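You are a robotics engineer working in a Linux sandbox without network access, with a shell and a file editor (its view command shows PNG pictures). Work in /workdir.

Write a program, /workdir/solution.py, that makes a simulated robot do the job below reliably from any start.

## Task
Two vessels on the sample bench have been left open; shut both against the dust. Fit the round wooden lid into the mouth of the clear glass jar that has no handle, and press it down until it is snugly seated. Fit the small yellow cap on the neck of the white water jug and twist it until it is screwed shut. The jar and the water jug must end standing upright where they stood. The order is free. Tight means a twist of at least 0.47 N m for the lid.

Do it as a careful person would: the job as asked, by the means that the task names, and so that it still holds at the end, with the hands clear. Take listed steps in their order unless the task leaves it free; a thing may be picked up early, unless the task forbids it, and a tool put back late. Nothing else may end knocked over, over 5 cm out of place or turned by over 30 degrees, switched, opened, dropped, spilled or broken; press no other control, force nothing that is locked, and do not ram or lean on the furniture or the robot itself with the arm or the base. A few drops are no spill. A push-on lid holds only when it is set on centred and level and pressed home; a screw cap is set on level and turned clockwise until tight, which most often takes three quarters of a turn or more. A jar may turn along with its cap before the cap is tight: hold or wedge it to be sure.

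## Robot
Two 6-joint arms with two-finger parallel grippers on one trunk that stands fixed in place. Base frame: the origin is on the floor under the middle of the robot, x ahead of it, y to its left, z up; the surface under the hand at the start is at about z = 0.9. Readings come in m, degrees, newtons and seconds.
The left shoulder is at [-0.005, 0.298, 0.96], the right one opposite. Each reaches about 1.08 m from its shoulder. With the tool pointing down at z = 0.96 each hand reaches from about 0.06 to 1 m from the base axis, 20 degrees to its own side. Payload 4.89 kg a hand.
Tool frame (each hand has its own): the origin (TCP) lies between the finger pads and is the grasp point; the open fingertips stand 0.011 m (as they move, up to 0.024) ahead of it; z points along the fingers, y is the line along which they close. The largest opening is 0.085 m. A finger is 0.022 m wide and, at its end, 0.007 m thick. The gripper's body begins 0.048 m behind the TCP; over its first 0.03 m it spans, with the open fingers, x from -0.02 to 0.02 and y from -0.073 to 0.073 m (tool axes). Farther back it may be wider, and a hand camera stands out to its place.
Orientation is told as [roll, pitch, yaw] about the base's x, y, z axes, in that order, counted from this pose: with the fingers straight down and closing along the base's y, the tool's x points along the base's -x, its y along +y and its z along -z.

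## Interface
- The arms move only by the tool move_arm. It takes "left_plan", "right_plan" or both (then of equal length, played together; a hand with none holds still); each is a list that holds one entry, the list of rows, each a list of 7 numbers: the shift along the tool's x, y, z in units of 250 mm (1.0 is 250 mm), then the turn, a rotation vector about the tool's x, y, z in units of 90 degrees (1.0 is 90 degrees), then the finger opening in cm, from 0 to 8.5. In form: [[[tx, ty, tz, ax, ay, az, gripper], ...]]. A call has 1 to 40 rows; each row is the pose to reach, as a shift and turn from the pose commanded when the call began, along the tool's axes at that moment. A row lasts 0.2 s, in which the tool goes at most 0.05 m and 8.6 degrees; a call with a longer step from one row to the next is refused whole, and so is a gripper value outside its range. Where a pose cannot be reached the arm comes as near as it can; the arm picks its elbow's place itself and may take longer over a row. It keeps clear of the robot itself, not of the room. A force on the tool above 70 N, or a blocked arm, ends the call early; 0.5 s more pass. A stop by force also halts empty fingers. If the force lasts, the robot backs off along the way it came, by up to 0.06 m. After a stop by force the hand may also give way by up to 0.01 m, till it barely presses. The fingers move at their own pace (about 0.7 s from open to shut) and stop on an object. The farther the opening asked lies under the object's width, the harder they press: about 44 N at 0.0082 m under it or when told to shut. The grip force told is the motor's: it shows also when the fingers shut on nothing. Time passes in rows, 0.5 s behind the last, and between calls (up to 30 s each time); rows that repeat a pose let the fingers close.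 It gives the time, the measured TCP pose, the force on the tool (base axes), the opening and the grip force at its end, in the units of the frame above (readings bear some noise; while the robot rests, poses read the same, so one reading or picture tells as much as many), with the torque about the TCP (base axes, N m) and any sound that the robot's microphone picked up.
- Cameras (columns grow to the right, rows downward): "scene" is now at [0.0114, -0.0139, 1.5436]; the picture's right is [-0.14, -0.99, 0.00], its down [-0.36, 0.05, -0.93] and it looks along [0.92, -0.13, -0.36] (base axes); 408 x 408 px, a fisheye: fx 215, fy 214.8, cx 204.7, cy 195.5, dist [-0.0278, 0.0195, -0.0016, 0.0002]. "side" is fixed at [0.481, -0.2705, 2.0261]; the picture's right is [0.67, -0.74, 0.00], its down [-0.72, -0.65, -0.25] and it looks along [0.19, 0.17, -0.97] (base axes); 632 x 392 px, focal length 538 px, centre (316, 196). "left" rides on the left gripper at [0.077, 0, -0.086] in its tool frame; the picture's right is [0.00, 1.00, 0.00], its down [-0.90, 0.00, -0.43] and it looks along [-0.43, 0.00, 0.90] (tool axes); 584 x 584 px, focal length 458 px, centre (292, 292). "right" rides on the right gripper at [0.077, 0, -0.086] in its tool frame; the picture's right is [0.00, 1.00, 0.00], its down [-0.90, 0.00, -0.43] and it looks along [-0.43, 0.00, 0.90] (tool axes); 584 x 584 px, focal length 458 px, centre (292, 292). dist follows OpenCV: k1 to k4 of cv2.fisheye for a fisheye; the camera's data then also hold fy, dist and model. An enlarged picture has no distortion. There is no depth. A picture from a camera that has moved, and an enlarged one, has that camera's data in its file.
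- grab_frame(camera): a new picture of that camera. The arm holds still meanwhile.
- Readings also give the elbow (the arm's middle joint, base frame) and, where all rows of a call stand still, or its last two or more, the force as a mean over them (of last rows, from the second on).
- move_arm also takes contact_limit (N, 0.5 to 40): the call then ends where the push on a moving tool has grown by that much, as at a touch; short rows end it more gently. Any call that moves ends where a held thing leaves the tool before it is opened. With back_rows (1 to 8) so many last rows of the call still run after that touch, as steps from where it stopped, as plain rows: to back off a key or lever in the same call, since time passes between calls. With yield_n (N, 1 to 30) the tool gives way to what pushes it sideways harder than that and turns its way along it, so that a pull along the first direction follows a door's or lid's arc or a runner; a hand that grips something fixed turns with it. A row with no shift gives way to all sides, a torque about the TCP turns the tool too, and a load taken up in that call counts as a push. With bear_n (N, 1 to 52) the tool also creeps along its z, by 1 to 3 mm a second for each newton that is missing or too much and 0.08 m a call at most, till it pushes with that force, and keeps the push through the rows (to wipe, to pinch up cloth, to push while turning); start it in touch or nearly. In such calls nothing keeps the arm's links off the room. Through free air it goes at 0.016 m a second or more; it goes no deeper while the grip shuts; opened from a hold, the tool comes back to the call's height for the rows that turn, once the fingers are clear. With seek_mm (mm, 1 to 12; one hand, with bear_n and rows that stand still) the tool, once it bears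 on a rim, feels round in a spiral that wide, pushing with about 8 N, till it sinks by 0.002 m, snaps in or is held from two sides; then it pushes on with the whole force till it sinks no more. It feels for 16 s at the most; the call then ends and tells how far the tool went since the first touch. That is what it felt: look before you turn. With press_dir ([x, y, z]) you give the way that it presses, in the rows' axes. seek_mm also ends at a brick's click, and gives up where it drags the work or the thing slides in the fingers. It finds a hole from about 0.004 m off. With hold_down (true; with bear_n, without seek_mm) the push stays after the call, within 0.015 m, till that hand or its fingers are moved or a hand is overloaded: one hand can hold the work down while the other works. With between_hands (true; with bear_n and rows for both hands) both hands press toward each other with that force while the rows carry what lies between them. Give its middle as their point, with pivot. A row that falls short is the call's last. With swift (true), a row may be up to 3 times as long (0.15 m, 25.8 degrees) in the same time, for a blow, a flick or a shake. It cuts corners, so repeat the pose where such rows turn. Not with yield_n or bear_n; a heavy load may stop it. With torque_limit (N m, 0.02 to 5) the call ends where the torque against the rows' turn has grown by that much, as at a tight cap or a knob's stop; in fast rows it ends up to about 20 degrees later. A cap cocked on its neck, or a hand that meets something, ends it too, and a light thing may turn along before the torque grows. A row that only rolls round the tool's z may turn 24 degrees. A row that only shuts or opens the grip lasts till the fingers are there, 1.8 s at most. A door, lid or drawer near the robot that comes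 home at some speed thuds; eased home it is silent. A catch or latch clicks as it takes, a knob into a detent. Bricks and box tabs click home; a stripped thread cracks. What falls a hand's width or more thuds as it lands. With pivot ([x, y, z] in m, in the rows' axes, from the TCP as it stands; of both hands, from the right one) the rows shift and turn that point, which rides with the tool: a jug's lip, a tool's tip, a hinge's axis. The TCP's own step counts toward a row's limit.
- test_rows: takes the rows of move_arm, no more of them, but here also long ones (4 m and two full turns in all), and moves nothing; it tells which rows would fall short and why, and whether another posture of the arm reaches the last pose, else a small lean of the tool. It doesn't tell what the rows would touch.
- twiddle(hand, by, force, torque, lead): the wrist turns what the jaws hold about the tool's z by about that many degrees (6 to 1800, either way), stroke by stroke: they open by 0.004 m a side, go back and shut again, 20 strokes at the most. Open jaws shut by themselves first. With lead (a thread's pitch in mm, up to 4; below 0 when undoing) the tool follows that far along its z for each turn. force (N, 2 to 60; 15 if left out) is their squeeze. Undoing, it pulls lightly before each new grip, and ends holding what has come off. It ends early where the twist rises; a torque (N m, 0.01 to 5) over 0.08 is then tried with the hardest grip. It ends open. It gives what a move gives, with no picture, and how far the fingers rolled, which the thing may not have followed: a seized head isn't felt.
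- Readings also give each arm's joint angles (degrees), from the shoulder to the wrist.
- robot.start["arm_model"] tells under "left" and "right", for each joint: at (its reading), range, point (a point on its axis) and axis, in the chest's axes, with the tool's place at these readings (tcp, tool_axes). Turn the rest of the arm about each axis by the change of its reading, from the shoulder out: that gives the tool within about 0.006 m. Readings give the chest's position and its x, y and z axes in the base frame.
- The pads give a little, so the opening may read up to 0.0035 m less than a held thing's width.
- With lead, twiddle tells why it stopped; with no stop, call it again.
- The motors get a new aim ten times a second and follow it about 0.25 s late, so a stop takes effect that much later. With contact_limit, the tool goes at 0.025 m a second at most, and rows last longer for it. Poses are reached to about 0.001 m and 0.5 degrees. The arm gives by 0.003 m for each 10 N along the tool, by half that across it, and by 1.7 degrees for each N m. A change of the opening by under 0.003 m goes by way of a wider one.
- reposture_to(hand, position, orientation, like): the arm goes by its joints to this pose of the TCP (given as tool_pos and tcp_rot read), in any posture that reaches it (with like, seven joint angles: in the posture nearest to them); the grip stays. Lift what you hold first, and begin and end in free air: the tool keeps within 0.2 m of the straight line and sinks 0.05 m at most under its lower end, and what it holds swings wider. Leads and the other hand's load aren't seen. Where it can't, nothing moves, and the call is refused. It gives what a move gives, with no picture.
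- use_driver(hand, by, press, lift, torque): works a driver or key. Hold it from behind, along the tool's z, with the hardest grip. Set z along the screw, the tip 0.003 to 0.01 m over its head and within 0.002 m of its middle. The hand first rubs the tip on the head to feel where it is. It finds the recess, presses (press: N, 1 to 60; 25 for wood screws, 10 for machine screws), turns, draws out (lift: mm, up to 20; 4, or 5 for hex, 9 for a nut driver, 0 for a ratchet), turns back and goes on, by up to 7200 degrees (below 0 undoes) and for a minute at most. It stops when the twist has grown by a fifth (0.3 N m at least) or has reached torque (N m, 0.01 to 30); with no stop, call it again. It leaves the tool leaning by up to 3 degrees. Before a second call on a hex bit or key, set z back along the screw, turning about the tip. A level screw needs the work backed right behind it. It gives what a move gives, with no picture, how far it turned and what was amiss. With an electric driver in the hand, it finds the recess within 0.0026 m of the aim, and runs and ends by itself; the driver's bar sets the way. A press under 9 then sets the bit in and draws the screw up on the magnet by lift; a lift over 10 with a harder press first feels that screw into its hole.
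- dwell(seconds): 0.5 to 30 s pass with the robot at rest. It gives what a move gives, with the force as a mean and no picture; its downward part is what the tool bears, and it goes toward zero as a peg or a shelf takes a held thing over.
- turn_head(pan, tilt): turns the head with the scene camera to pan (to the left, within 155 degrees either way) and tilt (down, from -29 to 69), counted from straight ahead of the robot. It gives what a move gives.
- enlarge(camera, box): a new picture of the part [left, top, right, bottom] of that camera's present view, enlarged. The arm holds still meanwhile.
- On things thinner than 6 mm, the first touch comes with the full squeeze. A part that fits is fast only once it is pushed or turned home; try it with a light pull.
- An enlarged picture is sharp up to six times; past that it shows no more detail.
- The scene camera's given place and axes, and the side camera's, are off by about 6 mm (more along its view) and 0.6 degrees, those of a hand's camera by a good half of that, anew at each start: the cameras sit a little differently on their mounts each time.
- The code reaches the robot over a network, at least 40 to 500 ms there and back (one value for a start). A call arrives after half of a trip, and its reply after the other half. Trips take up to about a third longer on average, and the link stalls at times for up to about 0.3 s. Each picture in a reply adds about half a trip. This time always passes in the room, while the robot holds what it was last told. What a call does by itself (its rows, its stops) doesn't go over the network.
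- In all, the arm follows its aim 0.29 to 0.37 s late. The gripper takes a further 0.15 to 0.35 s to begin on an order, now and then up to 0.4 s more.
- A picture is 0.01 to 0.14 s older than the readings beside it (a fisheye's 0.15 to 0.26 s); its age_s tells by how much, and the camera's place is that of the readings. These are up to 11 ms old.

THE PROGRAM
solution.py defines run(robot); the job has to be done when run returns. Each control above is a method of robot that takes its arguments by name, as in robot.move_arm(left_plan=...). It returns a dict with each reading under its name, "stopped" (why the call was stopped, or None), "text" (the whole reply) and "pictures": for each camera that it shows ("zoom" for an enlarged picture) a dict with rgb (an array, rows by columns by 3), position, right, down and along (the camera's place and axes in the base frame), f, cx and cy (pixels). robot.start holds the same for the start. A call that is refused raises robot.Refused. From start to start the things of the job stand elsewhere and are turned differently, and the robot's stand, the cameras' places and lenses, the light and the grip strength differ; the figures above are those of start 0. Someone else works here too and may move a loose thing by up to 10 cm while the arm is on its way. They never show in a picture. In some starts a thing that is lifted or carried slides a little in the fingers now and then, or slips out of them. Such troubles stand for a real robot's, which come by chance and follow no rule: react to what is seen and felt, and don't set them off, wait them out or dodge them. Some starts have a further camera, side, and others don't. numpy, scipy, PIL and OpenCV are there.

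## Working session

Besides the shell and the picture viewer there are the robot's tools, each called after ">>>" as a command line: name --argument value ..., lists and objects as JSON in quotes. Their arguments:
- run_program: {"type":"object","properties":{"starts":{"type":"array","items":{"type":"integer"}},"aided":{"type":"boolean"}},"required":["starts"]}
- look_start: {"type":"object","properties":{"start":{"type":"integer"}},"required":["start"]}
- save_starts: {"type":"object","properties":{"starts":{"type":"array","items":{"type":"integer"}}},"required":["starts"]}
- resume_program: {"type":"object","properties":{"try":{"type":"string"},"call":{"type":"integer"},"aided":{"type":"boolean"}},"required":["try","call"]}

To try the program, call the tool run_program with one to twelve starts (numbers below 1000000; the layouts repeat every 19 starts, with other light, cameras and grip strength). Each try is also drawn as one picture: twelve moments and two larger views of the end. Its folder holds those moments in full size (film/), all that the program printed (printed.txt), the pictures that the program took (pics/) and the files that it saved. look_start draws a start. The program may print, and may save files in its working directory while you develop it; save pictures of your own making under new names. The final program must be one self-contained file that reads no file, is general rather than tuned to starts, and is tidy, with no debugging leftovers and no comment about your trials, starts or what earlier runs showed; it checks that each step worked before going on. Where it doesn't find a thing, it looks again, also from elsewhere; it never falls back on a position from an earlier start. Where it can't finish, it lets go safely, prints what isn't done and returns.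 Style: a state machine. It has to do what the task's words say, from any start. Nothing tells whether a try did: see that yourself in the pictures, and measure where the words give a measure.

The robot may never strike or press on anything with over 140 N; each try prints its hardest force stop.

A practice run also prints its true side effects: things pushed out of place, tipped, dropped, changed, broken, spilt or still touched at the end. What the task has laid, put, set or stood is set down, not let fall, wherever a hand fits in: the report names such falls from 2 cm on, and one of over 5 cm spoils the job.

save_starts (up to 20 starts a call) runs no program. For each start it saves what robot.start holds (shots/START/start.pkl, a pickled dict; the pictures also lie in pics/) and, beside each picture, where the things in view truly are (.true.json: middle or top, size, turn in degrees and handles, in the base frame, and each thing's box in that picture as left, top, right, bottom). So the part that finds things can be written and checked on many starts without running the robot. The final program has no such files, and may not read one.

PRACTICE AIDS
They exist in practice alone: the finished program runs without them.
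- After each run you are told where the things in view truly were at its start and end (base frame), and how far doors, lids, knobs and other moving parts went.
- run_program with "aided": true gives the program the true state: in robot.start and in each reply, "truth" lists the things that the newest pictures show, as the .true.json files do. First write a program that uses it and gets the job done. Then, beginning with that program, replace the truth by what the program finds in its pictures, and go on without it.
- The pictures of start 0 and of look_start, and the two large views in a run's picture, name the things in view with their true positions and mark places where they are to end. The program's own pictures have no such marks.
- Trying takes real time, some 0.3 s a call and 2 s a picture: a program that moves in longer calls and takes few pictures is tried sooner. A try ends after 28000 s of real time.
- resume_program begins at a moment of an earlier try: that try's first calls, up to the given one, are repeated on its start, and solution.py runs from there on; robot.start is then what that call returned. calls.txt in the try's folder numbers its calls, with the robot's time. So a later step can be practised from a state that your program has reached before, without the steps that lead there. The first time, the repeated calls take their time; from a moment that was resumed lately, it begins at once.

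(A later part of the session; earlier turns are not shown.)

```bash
            opening = 0.038 - 0.175 * np.cos(np.radians(lean)) / self.grip_force
            return Pose.putting(lowest_edge(opening, lean), at(places["jug"], CAP_SEAT + CAP_HEIGHT), yaw, lean, opening)

        swings = {lean: self.swing(lambda yaw: on_top(yaw, lean)) for lean in (22, 30, 40)}
        lean = max(swings, key=lambda lean: min(np.subtract(*swings[lean]), 60) - lean)
        first, last = swings[lean]
        first = min(first, max(Arm.bearing("right", places["jug"]) + 25, last + 50))
        if not self.over_jug(on_top(first, lean)):
            return self.again(self.tighten_cap, "the jug kept moving")
        pose = on_top(first, lean)
        if abs(self.touch_top("right", pose)) > 0.005:
            raise Trouble("the cap does not sit on the jug's neck")
        tips = lowest_edge(pose.opening, lean)
        for force in (22, 44, TWIST_FORCE, TWIST_FORCE, TWIST_FORCE):
            self.twist(tips, force, 0)
        twists, held = [0.0], [0.0]
        while held[-1] < TIGHT and arms.aim["right"].angles[2] > last and arms.pose("right").opening < 0.042:
            twists.append(self.twist(tips, TWIST_FORCE, 5 if twists[-1] < SNUG else 2.5))
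            held.append(np.mean(twists[-2:]))
            if max(held) > 0.3 and np.argmax(held) < len(held) - 4:
                break
        arms.unload("right")
        arms.rise(["right"], pose.place[2] + 0.04)
        self.best_twists.append(max(held))
        if max(self.best_twists) < max(0.555 - 0.015 * len(self.best_twists), 0.5):
            return self.again(self.tighten_cap if max(held) > SNUG else self.run_cap_down,
                              f"its twist came to only {max(self.best_twists):.2f} N m")
        self.done.add("cap")
        return self.next_task

    def twist(self, tips, force, turn):
        """One step of turning, with the fingertips kept level and across the cap's middle; gives the twist."""
        arms = self.arms
        pose, push = arms.pose("right"), arms.force("right")
        ahead, across = heading(pose.angles[2]), heading(pose.angles[2] + 90)
        off_middle = (at(self.room.places["jug"], 0) - pose.point(tips)) @ across
        shift = 0.0005 * (push[2] - force) * UP + 0.0002 * (push @ ahead) * ahead + 0.6 * off_middle * across
        if arms.adjust("right", tips, shift, (-0.7 * pose.angles[0], 0, -turn), rate=2.5):
            raise Trouble("the hand was stopped while it pressed on the cap")
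        return arms.torque("right", tips)[2]


def run(robot):
    Job(robot).run()
E
python3 - <<'E'
f='/workdir/src/p4.py'; s=open(f).read()
a=s[s.index("        while foot > LID_SEAT - 0.006 and"):s.index("        self.shift_lid(aim, BENCH + 0.205, self.axis)\n        return self.again(self.hover_lid, \"the lid did")]
b='''        for _ in range(30):
            foot -= 0.0015
            self.shift_lid(aim, foot, self.axis)
            if sum(arms.force(hand)[2] for hand in HANDS) > 3:
                if foot < LID_SEAT + 0.002:
                    return self.release_lid
                torque = sum(arms.torque(hand, arms.pose(hand).local(at(aim, foot))) for hand in HANDS)
                side = np.cross(UP, torque)[:2]
                foot += 0.003
                self.shift_lid(aim, foot, self.axis)
                aim = aim - 0.0015 * side / np.linalg.norm(side)
            if foot < LID_SEAT - 0.006 or apart(aim, jar) > 0.012:
                break
'''
open(f,'w').write(s.replace(a,b))
f='/workdir/dev/hook.py'; s=open(f).read()
s=s.replace("('run','open_tasks','squeeze','check_grip','look_past_cap','next_task')","('run','open_tasks','squeeze','check_grip','look_past_cap','next_task','jar_axis','close_on_cap','find_jug')")
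s=s.replace("def _tw(","""_wrap(Job,'again',lambda s,a,r:_say('\\nAGAIN',a[1]))
_wrap(Job,'touch_top',lambda s,a,r:_say('(top %.1f)'%(r*1000)))
_wrap(Arms,'feel_in',lambda s,a,r:_say('(seek)'))
_wrap(Grip,'__init__',lambda s,a,r:_log('   grip',s.foot*1000,s.lean,s.seen,s.upside_down))
def _gf(s,a,r):
    c=a[0].pose.point(s.foot)+0.011*UP
    _log('   follow',s.foot*1000,'%.1f'%s.lean,'err',(c-_T['cap']['centre'])*1000 if 'cap' in _T else '')
_wrap(Grip,'follow',_gf)
def _tw(""")
open(f,'w').write(s)
E
./build.sh; cd dev; cat > c7.py <<'E'
from vis import *
for run in RUNS:
    V,T=cal(run); t=time.time()
    P={k:np.array(T[n]['centre'][:2]) for k,n in (('jar','sample jar'),('jug','deionised water jug'),('lid','lid'),('cap','cap'),('measuring jug','measuring jug'))}
    P['measuring jug']+=(-0.0065,0.017)
    j=Job.__new__(Job); j.room=Room(V,P)
    e=j.lid_axes(P['lid'],BENCH); ax=max(e,key=e.get)
    o=[]
    for lean in (22,28,34,40,12,0,-15):
        c={yaw:j.room.ease({'right':around_cap(P['cap'],BENCH,yaw,lean)},['cap']) for yaw in range(-110,170,5)}; y=max(c,key=c.get)
        o.append('%d:%s%4d %.1f'%(lean,'+' if j.suits_jug(lean) else '-',y,c[y]))
    print(int(run[-2:])%19,'axis',ax,'%.2f'%e[ax],' | '.join(o),'inland %.2f %.2f'%(j.room.inland(P['lid']),j.room.inland(P['jug'])),'%.1f'%(time.time()-t))
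E
python3 c7.py
```

```text
0 axis 10.0 0.96 22:+-110 1.0 | 28:+ -85 1.0 | 34:+ -80 1.0 | 40:+ -75 1.0 | 12:+-110 1.0 | 0:--110 1.0 | -15:--110 1.0 inland 0.16 0.20 0.8
1 axis 10.0 0.95 22:+ 165 1.0 | 28:+ 165 1.0 | 34:+  15 1.0 | 40:+  15 1.0 | 12:-  35 1.0 | 0:- -25 1.0 | -15:- -20 1.0 inland 0.16 0.23 0.8
2 axis 10.0 0.95 22:+ -45 0.9 | 28:+ -20 0.8 | 34:+ -20 0.8 | 40:+ -20 0.9 | 12:- -40 0.8 | 0:- -35 0.7 | -15:-  55 0.8 inland 0.16 0.24 0.8
3 axis -5.0 0.72 22:+  25 -0.1 | 28:+  25 -0.1 | 34:+  25 -0.1 | 40:+  25 -0.0 | 12:+  65 -0.1 | 0:+  30 -0.6 | -15:+ -50 -0.6 inland 0.16 0.15 0.9
4 axis 17.5 0.34 22:+-110 1.0 | 28:+-110 1.0 | 34:+-110 1.0 | 40:+-110 1.0 | 12:+-110 1.0 | 0:+-110 1.0 | -15:--110 1.0 inland 0.16 0.32 0.8
5 axis 2.5 0.21 22:+-110 1.0 | 28:+-110 1.0 | 34:+-110 1.0 | 40:+ -55 1.0 | 12:+-110 1.0 | 0:+ -75 0.9 | -15:- 155 1.0 inland 0.16 0.27 0.8
6 axis 7.5 0.89 22:+-110 1.0 | 28:+ -75 1.0 | 34:+ -70 1.0 | 40:+ -60 1.0 | 12:+-110 1.0 | 0:+-110 1.0 | -15:--110 1.0 inland 0.16 0.28 0.8
7 axis 167.5 1.00 22:+ -60 1.0 | 28:+ -60 1.0 | 34:+ -55 1.0 | 40:+ -50 1.0 | 12:+ -65 1.0 | 0:+ -55 1.0 | -15:+ 110 1.0 inland 0.16 0.28 0.9
8 axis 10.0 0.70 22:-   0 0.5 | 28:+  -5 0.6 | 34:+  -5 0.7 | 40:+ -10 0.8 | 12:-   0 0.4 | 0:-  55 0.4 | -15:- 165 0.2 inland 0.16 0.16 0.7
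9 axis 10.0 1.00 22:+-110 1.0 | 28:+ -10 1.0 | 34:+  -5 1.0 | 40:+  -5 1.0 | 12:+-110 1.0 | 0:+-110 1.0 | -15:+-110 1.0 inland 0.16 0.28 0.8
10 axis 7.5 0.33 22:+-110 1.0 | 28:+-110 1.0 | 34:+-110 1.0 | 40:+-110 1.0 | 12:+-110 1.0 | 0:+ -80 1.0 | -15:+ 155 1.0 inland 0.15 0.33 0.8
11 axis 10.0 0.70 22:+-110 1.0 | 28:+ -60 1.0 | 34:+ -55 1.0 | 40:+ -50 1.0 | 12:+-110 1.0 | 0:--110 1.0 | -15:--110 1.0 inland 0.15 0.18 0.7
12 axis 167.5 1.00 22:+ -75 1.0 | 28:+ -70 1.0 | 34:+ -70 1.0 | 40:+ -65 1.0 | 12:+-105 1.0 | 0:+-110 1.0 | -15:+-110 1.0 inland 0.16 0.32 0.8
13 axis 10.0 1.00 22:+ -95 0.8 | 28:+-110 1.0 | 34:+ -85 0.9 | 40:+ -80 0.7 | 12:+ -95 -0.1 | 0:+ -55 -0.9 | -15:+ 130 -0.7 inland 0.15 0.11 0.8
14 axis 7.5 0.88 22:+-110 1.0 | 28:+-110 1.0 | 34:+-110 1.0 | 40:+ -35 1.0 | 12:--110 1.0 | 0:--110 1.0 | -15:--110 1.0 inland 0.16 0.15 0.7
15 axis 10.0 0.99 22:+ -55 1.0 | 28:+ -55 1.0 | 34:+ -50 1.0 | 40:+ -45 1.0 | 12:+ -60 1.0 | 0:--110 1.0 | -15:--110 1.0 inland 0.16 0.22 0.9
16 axis 10.0 1.00 22:+ -75 1.0 | 28:+ -75 1.0 | 34:+ -70 1.0 | 40:+ -65 1.0 | 12:+ -80 1.0 | 0:--110 1.0 | -15:--110 1.0 inland 0.16 0.22 0.9
17 axis 10.0 1.00 22:+ -80 1.0 | 28:+ -80 1.0 | 34:+ -75 1.0 | 40:+ -70 1.0 | 12:+-110 1.0 | 0:+ -75 0.9 | -15:- 155 1.0 inland 0.16 0.24 0.9
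18 axis 12.5 0.86 22:+ -50 1.0 | 28:+ -45 1.0 | 34:+ -40 1.0 | 40:+ -40 1.0 | 12:+ -40 1.0 | 0:+ -35 0.9 | -15:- 155 0.9 inland 0.16 0.23 0.8
```

```bash
cd /workdir && ls && wc -l src/*.py dev/hook.py && cat build.sh && cat src/p0.py
```

```text
__pycache__
build.sh
dev
dump.py
dv.py
grid.py
last.sh
m.py
mont.py
pics
runs
shots
solution.py
src
src_v1
start0
v
xb.sh
  163 src/p0.py
  159 src/p1.py
  226 src/p2.py
  130 src/p3.py
  630 src/p4.py
   72 dev/hook.py
 1380 total
#!/bin/bash
cd /workdir; cat src/p[0-9].py > solution.py; [ "$1" = final ] || cat dev/hook.py >> solution.py; python3 -m py_compile solution.py
"""Shuts the glass jar with its wooden lid, and the water jug with its screw cap.

The lid is wider than a gripper opens, so both hands carry it between their fingertips. The cap is run down in
the right hand's grip and then tightened with the fingertips pressed on its top, which also pins the jug.
Lengths are in metres, angles in degrees and forces in newtons, in the base frame unless said otherwise.
"""
import itertools

import cv2
import numpy as np
from scipy import ndimage
from scipy.optimize import least_squares
from scipy.spatial.transform import Rotation

HANDS = ("left", "right")
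SIDE = {"left": 1, "right": -1}
UP = np.array([0.0, 0.0, 1.0])
OPEN, SHUT = 0.085, 0.0
FINGER_HALF_WIDTH = 0.011

BENCH = 0.9
TRAVEL_HEIGHT = BENCH + 0.27
JAR_RADIUS, JAR_TOP = 0.05, BENCH + 0.164
LID_RADIUS, LID_HEIGHT, PLUG_HEIGHT = 0.05, 0.025, 0.0085
MOUTH_RADIUS, MOUTH_TOP, NECK_TOP = 0.021, BENCH + 0.186, BENCH + 0.198
CAP_RADIUS, CAP_HEIGHT = 0.024, 0.022
LID_SEAT = JAR_TOP - PLUG_HEIGHT
CAP_SEAT = BENCH + 0.181


class Trouble(Exception):
    """A step did not work out."""


# ---------------------------------------------------------------- geometry

def heading(angle):
    return np.array([np.cos(np.radians(angle)), np.sin(np.radians(angle)), 0.0])


def at(place, z):
    return np.array([place[0], place[1], z])


def apart(a, b):
    """The level distance between two places."""
    return np.hypot(a[0] - b[0], a[1] - b[1])


def box(xs, ys, zs):
    return np.array(list(itertools.product(xs, ys, zs)), float)


def circle(count):
    """Level directions, evenly spread."""
    return np.array([heading(angle) for angle in np.linspace(0, 360, count, endpoint=False)])


def drum(place, radius, foot, top):
    """Points round the foot and the top of an upright cylinder."""
    return np.vstack([at(place, z) + radius * circle(60) for z in (foot, top)])


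def fingertip(opening):
    """How far the fingertips stand ahead of the TCP."""
    return np.sqrt(0.05715**2 - (opening / 2 - 0.005) ** 2) - 0.0321


class Pose:
    """A hand's place, its roll, pitch and yaw, and its opening."""

    def __init__(self, place, angles, opening):
        self.place, self.angles, self.opening = np.array(place, float), np.array(angles, float), opening
        self.axes = Rotation.from_euler("xyz", self.angles, degrees=True).as_matrix() * [-1, 1, -1]

    @staticmethod
    def putting(local, point, yaw, lean, opening):
        """The pose that puts a point of the tool on a point of the room; the fingers lean towards the yaw."""
        turned = Pose(point, (0, -lean, yaw), opening)
        return turned.shifted(-turned.axes @ local)

    def point(self, local):
        return self.place + np.asarray(local) @ self.axes.T

    def local(self, point):
        return (point - self.place) @ self.axes

    def shifted(self, shift):
        return Pose(self.place + shift, self.angles, self.opening)

    def raised(self, z):
        return self.shifted(max(z - self.place[2], 0) * UP)

    def opened(self, opening):
        return Pose(self.place, self.angles, opening)

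    def turned(self, pivot, turn):
        """Turned by roll, pitch and yaw about a point of the tool."""
        turned = Pose(self.place, self.angles + turn, self.opening)
        return turned.shifted(self.point(pivot) - turned.point(pivot))

    def towards(self, other, share):
        return Pose(self.place + share * (other.place - self.place),
                    self.angles + share * (other.angles - self.angles), other.opening)


class Arm:
    """An arm's joints for a pose of its hand: whether it reaches, and the room that it takes up."""

    UPPER, FORE, LONGEST = 0.425, 0.392, 0.808

    def __init__(self, hand, pose):
        self.pose = pose
        wrist = pose.point((0, 0, -0.242))
        offset = wrist - self.shoulder(hand)
        swing = self.bearing(hand, wrist) + SIDE[hand] * np.degrees(np.arcsin(min(0.134 / np.hypot(*offset[:2]), 1)))
        ahead, across = heading(swing), heading(swing + 90)
        back = np.cross(across, pose.axes[:, 2])
        knuckle = wrist + 0.1 * back / np.linalg.norm(back)
        end = knuckle + SIDE[hand] * 0.127 * across
        out, up = (end - self.shoulder(hand)) @ ahead, end[2] - self.shoulder(hand)[2]
        length = np.hypot(out, up)
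        bend = np.arccos(np.clip((self.UPPER**2 + length**2 - self.FORE**2) / (2 * self.UPPER * length), -1, 1))
        rise = np.arctan2(up, out) + bend
        elbow = self.shoulder(hand) + self.UPPER * (np.cos(rise) * ahead + np.sin(rise) * UP)
        self.links = (elbow, end, knuckle, wrist, pose.point((0, 0, -0.11)))
        self.reaches = length < self.LONGEST and out > 0.15 and abs(pose.angles[2] - swing) < 172.5

    @staticmethod
    def shoulder(hand):
        return np.array([0.06, 0.42 * SIDE[hand], 0.96])

    @staticmethod
    def bearing(hand, place):
        """The heading from the shoulder to a place."""
        offset = place[:2] - Arm.shoulder(hand)[:2]
        return np.degrees(np.arctan2(offset[1], offset[0]))

    def hand_points(self):
        """Points on the surface of the fingers, the gripper and its camera."""
        tip, half = fingertip(self.pose.opening), self.pose.opening / 2
        levels = ((tip, 0.011, half + 0.008), (tip - 0.012, 0.011, half + 0.01), (tip - 0.025, 0.014, half + 0.018),
                  (tip - 0.04, 0.018, half + 0.03), (-0.048, 0.02, max(half + 0.031, 0.06)), (-0.075, 0.02, 0.068))
        points = [box((-x, x), np.linspace(-y, y, 7), (z,)) for z, x, y in levels]
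        points.append(box((-0.055, -0.03, 0.03, 0.055, 0.075, 0.097), (-0.022, 0, 0.022), (-0.078, -0.112)))
        return self.pose.point(np.vstack(points))

    def spheres(self):
        """Centres and radii of spheres that stand for the hand and the forearm."""
        links = np.vstack([np.linspace(a, b, 6) for a, b in zip(self.links, self.links[1:])])
        points = self.hand_points()
        return np.vstack([points, links]), np.append(np.zeros(len(points)), np.full(len(links), 0.042))


def gap_between(poses):
    """The least distance between the two arms."""
    (a, a_radii), (b, b_radii) = (Arm(hand, poses[hand]).spheres() for hand in HANDS)
    return (np.linalg.norm(a[:, None] - b, axis=2) - a_radii[:, None] - b_radii).min()


def within_reach(poses):
    return all(Arm(hand, pose).reaches for hand, pose in poses.items())
```

```bash
cd /workdir && cat src/p1.py src/p2.py
```

```text
# ---------------------------------------------------------------- pictures

class Camera:
    """A hand's camera: its lens, and its place and axes in the tool's frame."""

    def __init__(self, picture, pose):
        self.place = (picture["position"] - pose.place) @ pose.axes
        self.axes = Rotation.from_matrix([picture[k] for k in ("right", "down", "along")]).as_matrix() @ pose.axes
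        self.focal = picture["f"]
        self.middle = np.array([picture["cx"], picture["cy"]]) - 0.5
        self.error = np.zeros(6)

    def mount(self):
        """Place and axes, put right by the mount's error (a shift and a turn in the camera's axes)."""
        return self.place + self.error[:3] @ self.axes, Rotation.from_rotvec(self.error[3:]).as_matrix() @ self.axes


class View:
    """A hand camera's picture, as colours relative to the bench's wood."""

    def __init__(self, camera, pose, rgb):
        self.camera, self.pose = camera, pose
        log = np.log(cv2.GaussianBlur(rgb.astype(np.float32), (0, 0), 0.8) + 6)
        self.light = log.mean(axis=2)
        self.warm = log[..., 0] - log[..., 2]
        self.red = log[..., 0] - log[..., 1]
        self.open = np.ones(self.light.shape, np.float32)
        self.hide_fingers()
        woody = (self.warm > 0.18) & (self.warm < 0.62) & (self.light > 4.2) & (self.open > 0)
        for channel in (self.light, self.warm, self.red):
            channel -= np.median(channel[woody]) if woody.any() else 0.0

    @property
    def place(self):
        return self.pose.point(self.camera.mount()[0])

    @property
    def axes(self):
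        return self.camera.mount()[1] @ self.pose.axes.T

    def project(self, points):
        seen = (points - self.place) @ self.axes.T
        return seen[..., :2] / np.maximum(seen[..., 2:], 1e-3) * self.camera.focal + self.camera.middle

    def on_bench(self, pixels):
        """Where the pixels' rays meet the bench."""
        rays = np.column_stack([(pixels - self.camera.middle) / self.camera.focal, np.ones(len(pixels))]) @ self.axes
        return self.place + rays * (BENCH - self.place[2]) / np.minimum(rays[:, 2:], -1e-3)

    def hide(self, points):
        """Leaves out the part of the picture that a body with these corners covers."""
        hull = cv2.convexHull(np.clip(self.project(points), -1e4, 1e4).astype(np.int32))
        cv2.fillConvexPoly(self.open, hull, 0)
        cv2.polylines(self.open, [hull], True, 0, 14)

    def hide_fingers(self):
        tip, half = fingertip(self.pose.opening), self.pose.opening / 2
        parts = [box((-0.02, 0.02), (-0.04, 0.04), (-0.06, -0.048))]
        for side in (-1, 1):
            parts.append(box((-0.011, 0.011), (side * half, side * (half + 0.008)), (tip - 0.04, tip)))
            parts.append(np.vstack([box((-0.015, 0.015), (side * half, side * (half + 0.012)), (tip - 0.025,)),
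                                    box((-0.02, 0.02), (side * half, side * (half + 0.022)), (tip - 0.046,)),
                                    box((-0.02, 0.02), (side * 0.005, side * 0.07), (-0.07,))]))
        for corners in parts:
            self.hide(self.pose.point(corners))

    def shade(self):
        """Rises where a thing's glass lies over the bench."""
        return -self.light

    def lid_colour(self):
        return np.clip(self.warm / 0.3, 0, 1) * (self.warm < 0.75) * (abs(self.red - 0.2 * self.warm) < 0.07)

    def yellow(self):
        return np.clip((self.warm - 3 * self.red - 0.1) / 0.4, 0, 1) * (self.red > -0.25) * (self.light > -1.3)

    def white(self):
        return np.clip(-self.warm / 0.2, 0, 1) * (self.warm > -0.55) * (self.red > -0.25) * (self.light > -1.3)

    def hollow(self):
        """Rises inside the jug's mouth, which is darker than its plastic and greyer than the bench."""
        return -self.light - self.warm

    def wood(self):
        """1 where the bare bench shows, also through glass."""
        warm, red = (cv2.GaussianBlur(c, (0, 0), 1.5) for c in (self.warm, self.red))
        mask = (warm > -0.15) & (warm < 0.17) & (abs(red - 0.3 * warm) < 0.05) & (self.light > -1.1)
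        mask = cv2.morphologyEx(mask.astype(np.uint8), cv2.MORPH_OPEN, np.ones((5, 5), np.uint8))
        return mask * self.open


def sample(image, pixels):
    """The image's values at the pixels, 0 outside of it."""
    flat = np.clip(pixels, -1e4, 1e4).astype(np.float32).reshape(-1, 2)
    rows = np.resize(flat, (len(flat) // 1024 + 1, 1024, 2))
    return cv2.remap(image, rows, None, cv2.INTER_LINEAR).ravel()[:len(flat)].reshape(pixels.shape[:-1])


def bench_grid(step):
    """Points on the bench within the arms' reach."""
    xs, ys = np.meshgrid(np.arange(0.26, 1.06, step), np.arange(-0.66, 0.6, step), indexing="ij")
    return np.dstack([xs, ys, np.full(xs.shape, BENCH)])


def grain_matches(views):
    """Pixels of two views that show the same speck of the bench's grain."""
    step, half, slack = 0.001, 14, 14
    grid = bench_grid(step)
    maps = []
    for view in views:
        pixels = view.project(grid)
        light = sample(view.light, pixels)
        usable = (sample(view.wood(), pixels) > 0.5) & (np.linalg.norm(grid - view.place, axis=2) < 0.68)
        usable = cv2.blur(usable.astype(np.float32), (2 * half + 9,) * 2) > 0.97
        usable[:half + slack], usable[-half - slack:] = False, False
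        usable[:, :half + slack], usable[:, -half - slack:] = False, False
        maps.append((cv2.GaussianBlur(light, (0, 0), 1.0) - cv2.GaussianBlur(light, (0, 0), 5.0), usable))
    matches = []
    for i, j in itertools.combinations(range(len(views)), 2):
        (first, usable_first), (second, usable_second) = maps[i], maps[j]
        specks = cv2.goodFeaturesToTrack(first, 70, 0.01, 18, mask=np.uint8(usable_first & usable_second), blockSize=9)
        found = []
        for col, row in () if specks is None else specks[:, 0].astype(int):
            patch = first[row - half:row + half + 1, col - half:col + half + 1]
            wide = half + slack
            likeness = cv2.matchTemplate(second[row - wide:row + wide + 1, col - wide:col + wide + 1],
                                         patch, cv2.TM_CCOEFF_NORMED)
            r, c = np.unravel_index(likeness.argmax(), likeness.shape)
            if likeness[r, c] > 0.7 and 0 < min(r, c) and max(r, c) < 2 * slack:
                shift = [r + vertex(*likeness[r - 1:r + 2, c]) - slack, c + vertex(*likeness[r, c - 1:c + 2]) - slack, 0]
                found.append((grid[row, col], grid[row, col] + step * np.array(shift)))
        if found:
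            found = np.array(found)
            matches.append((views[i], views[i].project(found[:, 0]), views[j], views[j].project(found[:, 1])))
    return matches


def vertex(before, peak, after):
    """The offset of a sampled peak from its middle sample."""
    return 0.5 * (before - after) / np.minimum(before - 2 * peak + after, -1e-9)


def calibrate(cameras, views):
    """Finds each camera's mounting error, such that all views agree on the bench's grain."""
    matches = grain_matches(views)
    spread = np.array([0.003] * 3 + [0.006] * 3)

    def misfit(scaled):
        for camera, error in zip(cameras, scaled.reshape(-1, 6)):
            camera.error = error * spread
        gaps = [(a.on_bench(in_a) - b.on_bench(in_b))[:, :2].ravel() for a, in_a, b, in_b in matches]
        return np.concatenate([gap / 0.001 for gap in gaps] + [scaled])

    scaled = np.zeros(6 * len(cameras))
    for loss in ("soft_l1", "cauchy"):
        scaled = least_squares(misfit, scaled, loss=loss).x
    misfit(scaled)


# ---------------------------------------------------------------- finding things

class Round:
    """An upright round thing: its radius at the foot and at the top, and the colour that sets it off."""

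    def __init__(self, radii, heights, colour, contrast):
        self.radii, self.heights, self.colour, self.contrast = radii, heights, colour, contrast

    def outline(self, view, places, count):
        """Points of the silhouette at each place, the level directions out of it, and which of them count."""
        (r0, r1), (z0, z1) = self.radii, self.heights
        towards = view.place[:2] - places
        facing = np.arctan2(towards[:, 1], towards[:, 0])[:, None]
        widened = r0 + (r1 - r0) * (view.place[2] - z0) / (z1 - z0)
        grazing = np.arccos(np.minimum(widened / (np.linalg.norm(towards, axis=1) + 1e-9), 1))[:, None]
        around = np.linspace(-np.pi, np.pi, count, endpoint=False)[None]
        rises = np.linspace(0.05, 0.95, int(count * (z1 - z0) / (2 * np.pi * r1)))[None]
        ones = np.ones_like(grazing)
        angle = facing + np.hstack([around * ones, grazing + 0 * rises, -grazing + 0 * rises])
        rise = np.hstack([abs(around) >= grazing, rises * ones, rises * ones])
        counts = np.hstack([around * ones < 9, (grazing > 0.3) & (rises > 0), (grazing > 0.3) & (rises > 0)])
        outward = np.dstack([np.cos(angle), np.sin(angle), 0 * angle])
        points = outward * (r0 + (r1 - r0) * rise)[..., None]
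        points[..., :2] += places[:, None]
        points[..., 2] = z0 + (z1 - z0) * rise
        return points, outward, counts

    def evidence(self, views, places, margin):
        """For each place, how plainly the views show this thing's silhouette there (1 at best)."""
        total, weight = np.zeros(len(places)), np.zeros(len(places))
        for view in views:
            points, outward, counts = self.outline(view, places, 24)
            colour = cv2.GaussianBlur(self.colour(view).astype(np.float32), (0, 0), 1.2)
            inner, outer = view.project(points - margin * outward), view.project(points + margin * outward)
            counts = counts & (sample(view.open, inner) * sample(view.open, outer) > 0.9)
            step = np.clip((sample(colour, inner) - sample(colour, outer)) / self.contrast, -1, 1)
            total += (step * counts).mean(axis=1)
            weight += counts.mean(axis=1)
        return total / (weight + 0.1 * len(views))

    def peaks(self, views, margin, near=None, reach=0.0):
        """The likeliest places, best first, on the whole bench or within reach of near."""
        grid = bench_grid(1.25 * min(margin, 0.008))[..., :2]
        inside = np.linalg.norm(grid - near[:2], axis=2) <= reach if near is not None else np.ones(grid.shape[:2], bool)
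        evidence = np.full(inside.shape, -1.0)
        evidence[inside] = self.evidence(views, grid[inside], margin)
        tops = inside & (evidence == ndimage.maximum_filter(evidence, 5))
        return grid[tops][np.argsort(-evidence[tops])[:12]]

    def search(self, views, near=None, reach=0.0):
        """The likeliest place and its evidence."""
        places = self.peaks(views, 0.004, near, reach)
        around = box(range(-3, 4), range(-3, 4), (0,))[:, :2]
        for step, margin in ((0.002, 0.002), (0.0007, 0.0015)):
            trials = places[:, None] + step * around
            evidence = self.evidence(views, trials.reshape(-1, 2), margin).reshape(len(places), -1)
            places = trials[np.arange(len(places)), evidence.argmax(axis=1)]
        return places[evidence.max(axis=1).argmax()], evidence.max()

    def refine(self, views, place):
        """The place at which the silhouette lies best on the edges in the views."""
        place = np.array(place[:2], float)
        colours = [self.colour(view).astype(np.float32) for view in views]
        for span in (0.004, 0.0025):
            offsets = np.linspace(-span, span, 21)
            rows, shifts = [], []
            for view, colour in zip(views, colours):
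                points, outward, counts = (a[0] for a in self.outline(view, place[None], 120))
                pixels = view.project(points[:, None] + offsets[:, None] * outward[:, None])
                fall = -np.gradient(ndimage.uniform_filter1d(sample(colour, pixels), 3, axis=0), axis=1)
                peak = fall[:, 1:-1].argmax(axis=1) + 1
                index = np.arange(len(peak))
                before, most, after = (fall[index, peak + k] for k in (-1, 0, 1))
                good = (counts & (sample(view.open, pixels).min(axis=1) > 0.9) & (most >= np.maximum(before, after))
                        & (most > 0.05 * self.contrast))
                shifts.append((offsets[peak] + vertex(before, most, after) * span / 10)[good])
                rows.append(np.column_stack([outward[:, :2], np.ones(len(peak))])[good])
            rows, shifts = np.vstack(rows), np.concatenate(shifts)
            fit = least_squares(lambda p: np.append(rows @ p - shifts * 1000, p * [0.3, 0.3, 1]), np.zeros(3),
                                loss="cauchy", f_scale=0.6)
            place += fit.x[:2] / 1000
        return place


class Mouth(Round):
    """The water jug's open mouth: a level ring on top of white plastic."""

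    def outline(self, view, places, count):
        outward = circle(count) * np.ones((len(places), 1, 1))
        points = outward * self.radii[1] + np.column_stack([places, np.full(len(places), self.heights[1])])[:, None]
        return points, outward, np.ones(points.shape[:2], bool)

    def evidence(self, views, places, margin):
        plastic, weight = np.zeros(len(places)), np.full(len(places), 1e-6)
        for view in views:
            pixels = view.project(self.outline(view, places, 8)[0] - 0.025 * UP)
            plastic += sample(view.white() * view.open, pixels).sum(axis=1)
            weight += sample(view.open, pixels).sum(axis=1)
        return super().evidence(views, places, margin) * np.minimum(1.5 * plastic / weight, 1)


def lid_at(foot):
    return Round((LID_RADIUS,) * 2, (foot + PLUG_HEIGHT, foot + LID_HEIGHT), View.lid_colour, 0.6)


def cap_at(foot):
    return Round((CAP_RADIUS,) * 2, (foot, foot + CAP_HEIGHT), View.yellow, 0.6)


JAR = Round((JAR_RADIUS - 0.001,) * 2, (BENCH, JAR_TOP), View.shade, 0.08)
MEASURING_JUG = Round((0.0505, 0.0585), (BENCH, BENCH + 0.144), View.shade, 0.08)
JUG = Round((0.055, 0.04), (BENCH + 0.02, BENCH + 0.16), View.white, 0.6)
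MOUTH = Mouth((MOUTH_RADIUS,) * 2, (MOUTH_TOP,) * 2, View.hollow, 0.15)


class Grip:
    """How the cap sits in the fingers: its foot in the tool's frame, and the hand's lean at which it is level."""

    BODY = drum((0, 0), CAP_RADIUS - 0.001, 0, CAP_HEIGHT)
    FACE = np.vstack([radius * circle(72) + CAP_HEIGHT * UP for radius in np.arange(0.008, 0.0205, 0.0005)])

    def __init__(self, view, foot):
        """Starts from a view of the gripped cap while its foot still stands at a known point of the bench."""
        self.foot, self.lean = view.pose.local(foot) * [1, 0, 1], -view.pose.angles[1]
        self.seen = self.fit(view, self.fit(view, np.append(self.foot * 1000, self.lean)))
        detail = cv2.GaussianBlur(view.light, (0, 0), 1.2) - cv2.GaussianBlur(view.light, (0, 0), 3)
        self.upside_down = np.percentile(abs(sample(detail, self.pixels(view, self.seen, self.FACE))), 75) > 0.03
        view.camera.place[1] -= self.seen[1] / 1000
        self.seen[1] = 0

    @staticmethod
    def pixels(view, state, points):
        """Where points of the cap show, for a state of its foot (in mm) and the lean."""
        return view.project(view.pose.point(Pose.putting(state[:3] / 1000, np.zeros(3), 0, state[3], SHUT).local(points)))

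    def fit(self, view, guess):
        """The state at which the cap's silhouette lies best on the edge of the yellow."""
        ways, outline = circle(72)[:, :2], self.pixels(view, guess, self.BODY)
        middle = outline.mean(axis=0)
        radii = ((outline - middle) @ ways.T).max(axis=0)[:, None] + np.arange(-30, 30)
        rays = middle + radii[..., None] * ways[:, None]
        rise = ndimage.gaussian_filter1d(sample(np.clip(view.warm - view.red, 0, 1), rays), 1.5, axis=1, order=1)
        edge = rays[np.arange(len(rays)), rise.argmin(axis=1)]

        def misfit(state):
            outside = edge @ ways.T - (self.pixels(view, state, self.BODY) @ ways.T).max(axis=0)
            return np.append(outside.max(axis=1), (state - guess) / (3, 3, 3, 5))

        return least_squares(misfit, guess, loss="cauchy", f_scale=1.5).x

    def follow(self, view):
        """Takes in how far the cap has slid, and leaves the cap out of the view."""
        before, self.seen = self.seen, self.fit(view, self.seen)
        self.foot = self.foot + (self.seen - before)[:3] * [0.001, 0, 0.001]
        self.lean += self.seen[3] - before[3]
        view.hide(view.pose.point(self.holding((0, 0), 0, 0).local(drum((0, 0), CAP_RADIUS, 0, CAP_HEIGHT))))

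    def holding(self, place, foot, yaw):
        """The pose that holds the cap level, with its foot at this place and height."""
        return Pose.putting(self.foot, at(place, foot), yaw, self.lean, SHUT)


class Room:
    """Where the things of the job stand, and how near a hand would come to them and to the other clutter."""

    STEP = 0.008
    BULK = {"jar": ((0.051, LID_SEAT + LID_HEIGHT),), "measuring jug": ((0.06, BENCH + 0.145),),
            "jug": ((0.071, BENCH + 0.17), (0.026, CAP_SEAT + CAP_HEIGHT)),
            "lid": ((LID_RADIUS, BENCH + LID_HEIGHT),), "cap": ((CAP_RADIUS, BENCH + CAP_HEIGHT),)}

    def __init__(self, views, places):
        """Clutter may stand wherever no view sees the bare bench past it."""
        self.places = places
        grid = bench_grid(self.STEP)
        self.origin = grid[0, 0] + self.STEP / 2 * UP
        cells = grid[:, :, None] + np.arange(self.STEP / 2, 0.3, self.STEP)[:, None] * UP
        bare, seen = np.zeros(cells.shape[:3]), np.zeros(cells.shape[:3])
        for view in views:
            pixels = view.project(cells)
            bare += sample(cv2.morphologyEx(view.wood(), cv2.MORPH_CLOSE, np.ones((9, 9))), pixels)
            seen += sample(view.open, pixels)
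        plain = ndimage.binary_opening(bare[..., 0] > np.maximum(0.75 * seen[..., 0], 0.5), np.ones((5, 5)))
        labels = ndimage.label(plain)[0]
        largest = labels == np.bincount(labels[plain], minlength=1).argmax()
        bench = cv2.fillConvexPoly(np.zeros(plain.shape, np.uint8), cv2.convexHull(np.argwhere(largest)[:, ::-1]), 1)
        self.to_edge = ndimage.distance_transform_edt(np.pad(bench, 1))[1:-1, 1:-1] * self.STEP
        cluttered = self.to_edge > 2.5 * self.STEP
        for name, place in places.items():
            cluttered &= np.linalg.norm(grid[..., :2] - place, axis=2) > self.BULK[name][0][0] + 0.012
        filled = np.cumprod(bare < 0.15 * seen + 0.4, axis=2) * cluttered[..., None] > 0
        self.to_any = (ndimage.distance_transform_edt(~filled) - 0.5) * self.STEP
        filled[..., int(0.1 / self.STEP):] = False
        self.to_low = (ndimage.distance_transform_edt(~filled) - 0.5) * self.STEP

    def look_up(self, field, points):
        return ndimage.map_coordinates(field, ((points - self.origin) / self.STEP).T[:field.ndim], order=1, mode="nearest")

    def inland(self, place):
        """How far a place lies from the bench's edge."""
        return self.look_up(self.to_edge, at(place, BENCH)[None])[0]

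    def clearance(self, points, radii=0.0, but=()):
        """The distance to what surely stands there, and to what may: tall clutter, and the measuring jug's handle."""
        def to_cylinder(place, radius, top):
            out, above = np.linalg.norm(points[:, :2] - place, axis=1) - radius, points[:, 2] - top
            return np.where(np.maximum(out, above) > 0, np.hypot(np.maximum(out, 0), np.maximum(above, 0)),
                            np.maximum(out, above))

        sure, maybe = [self.look_up(self.to_low, points)], [self.look_up(self.to_any, points)]
        for name, place in self.places.items():
            if name not in but:
                sure += [to_cylinder(place, *size) for size in self.BULK[name]]
        if "measuring jug" in self.places:
            maybe.append(to_cylinder(self.places["measuring jug"], 0.105, BENCH + 0.13))
        return (np.array(sure) - radii).min(), (np.array(maybe) - radii).min()

    def ease(self, poses, but=()):
        """How freely the hands fit at these poses: below 0 they do not, and at 1 they have ample room."""
        if not within_reach(poses):
            return -1.0
        sure, maybe = np.min([self.clearance(*Arm(hand, pose).spheres(), but) for hand, pose in poses.items()], axis=0)
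        if len(poses) == 2:
            sure = min(sure, gap_between(poses))
        return min(sure - 0.004, 0.02) / 0.02 * (0.85 + 0.15 * np.clip(maybe / 0.02, -1, 1))
```

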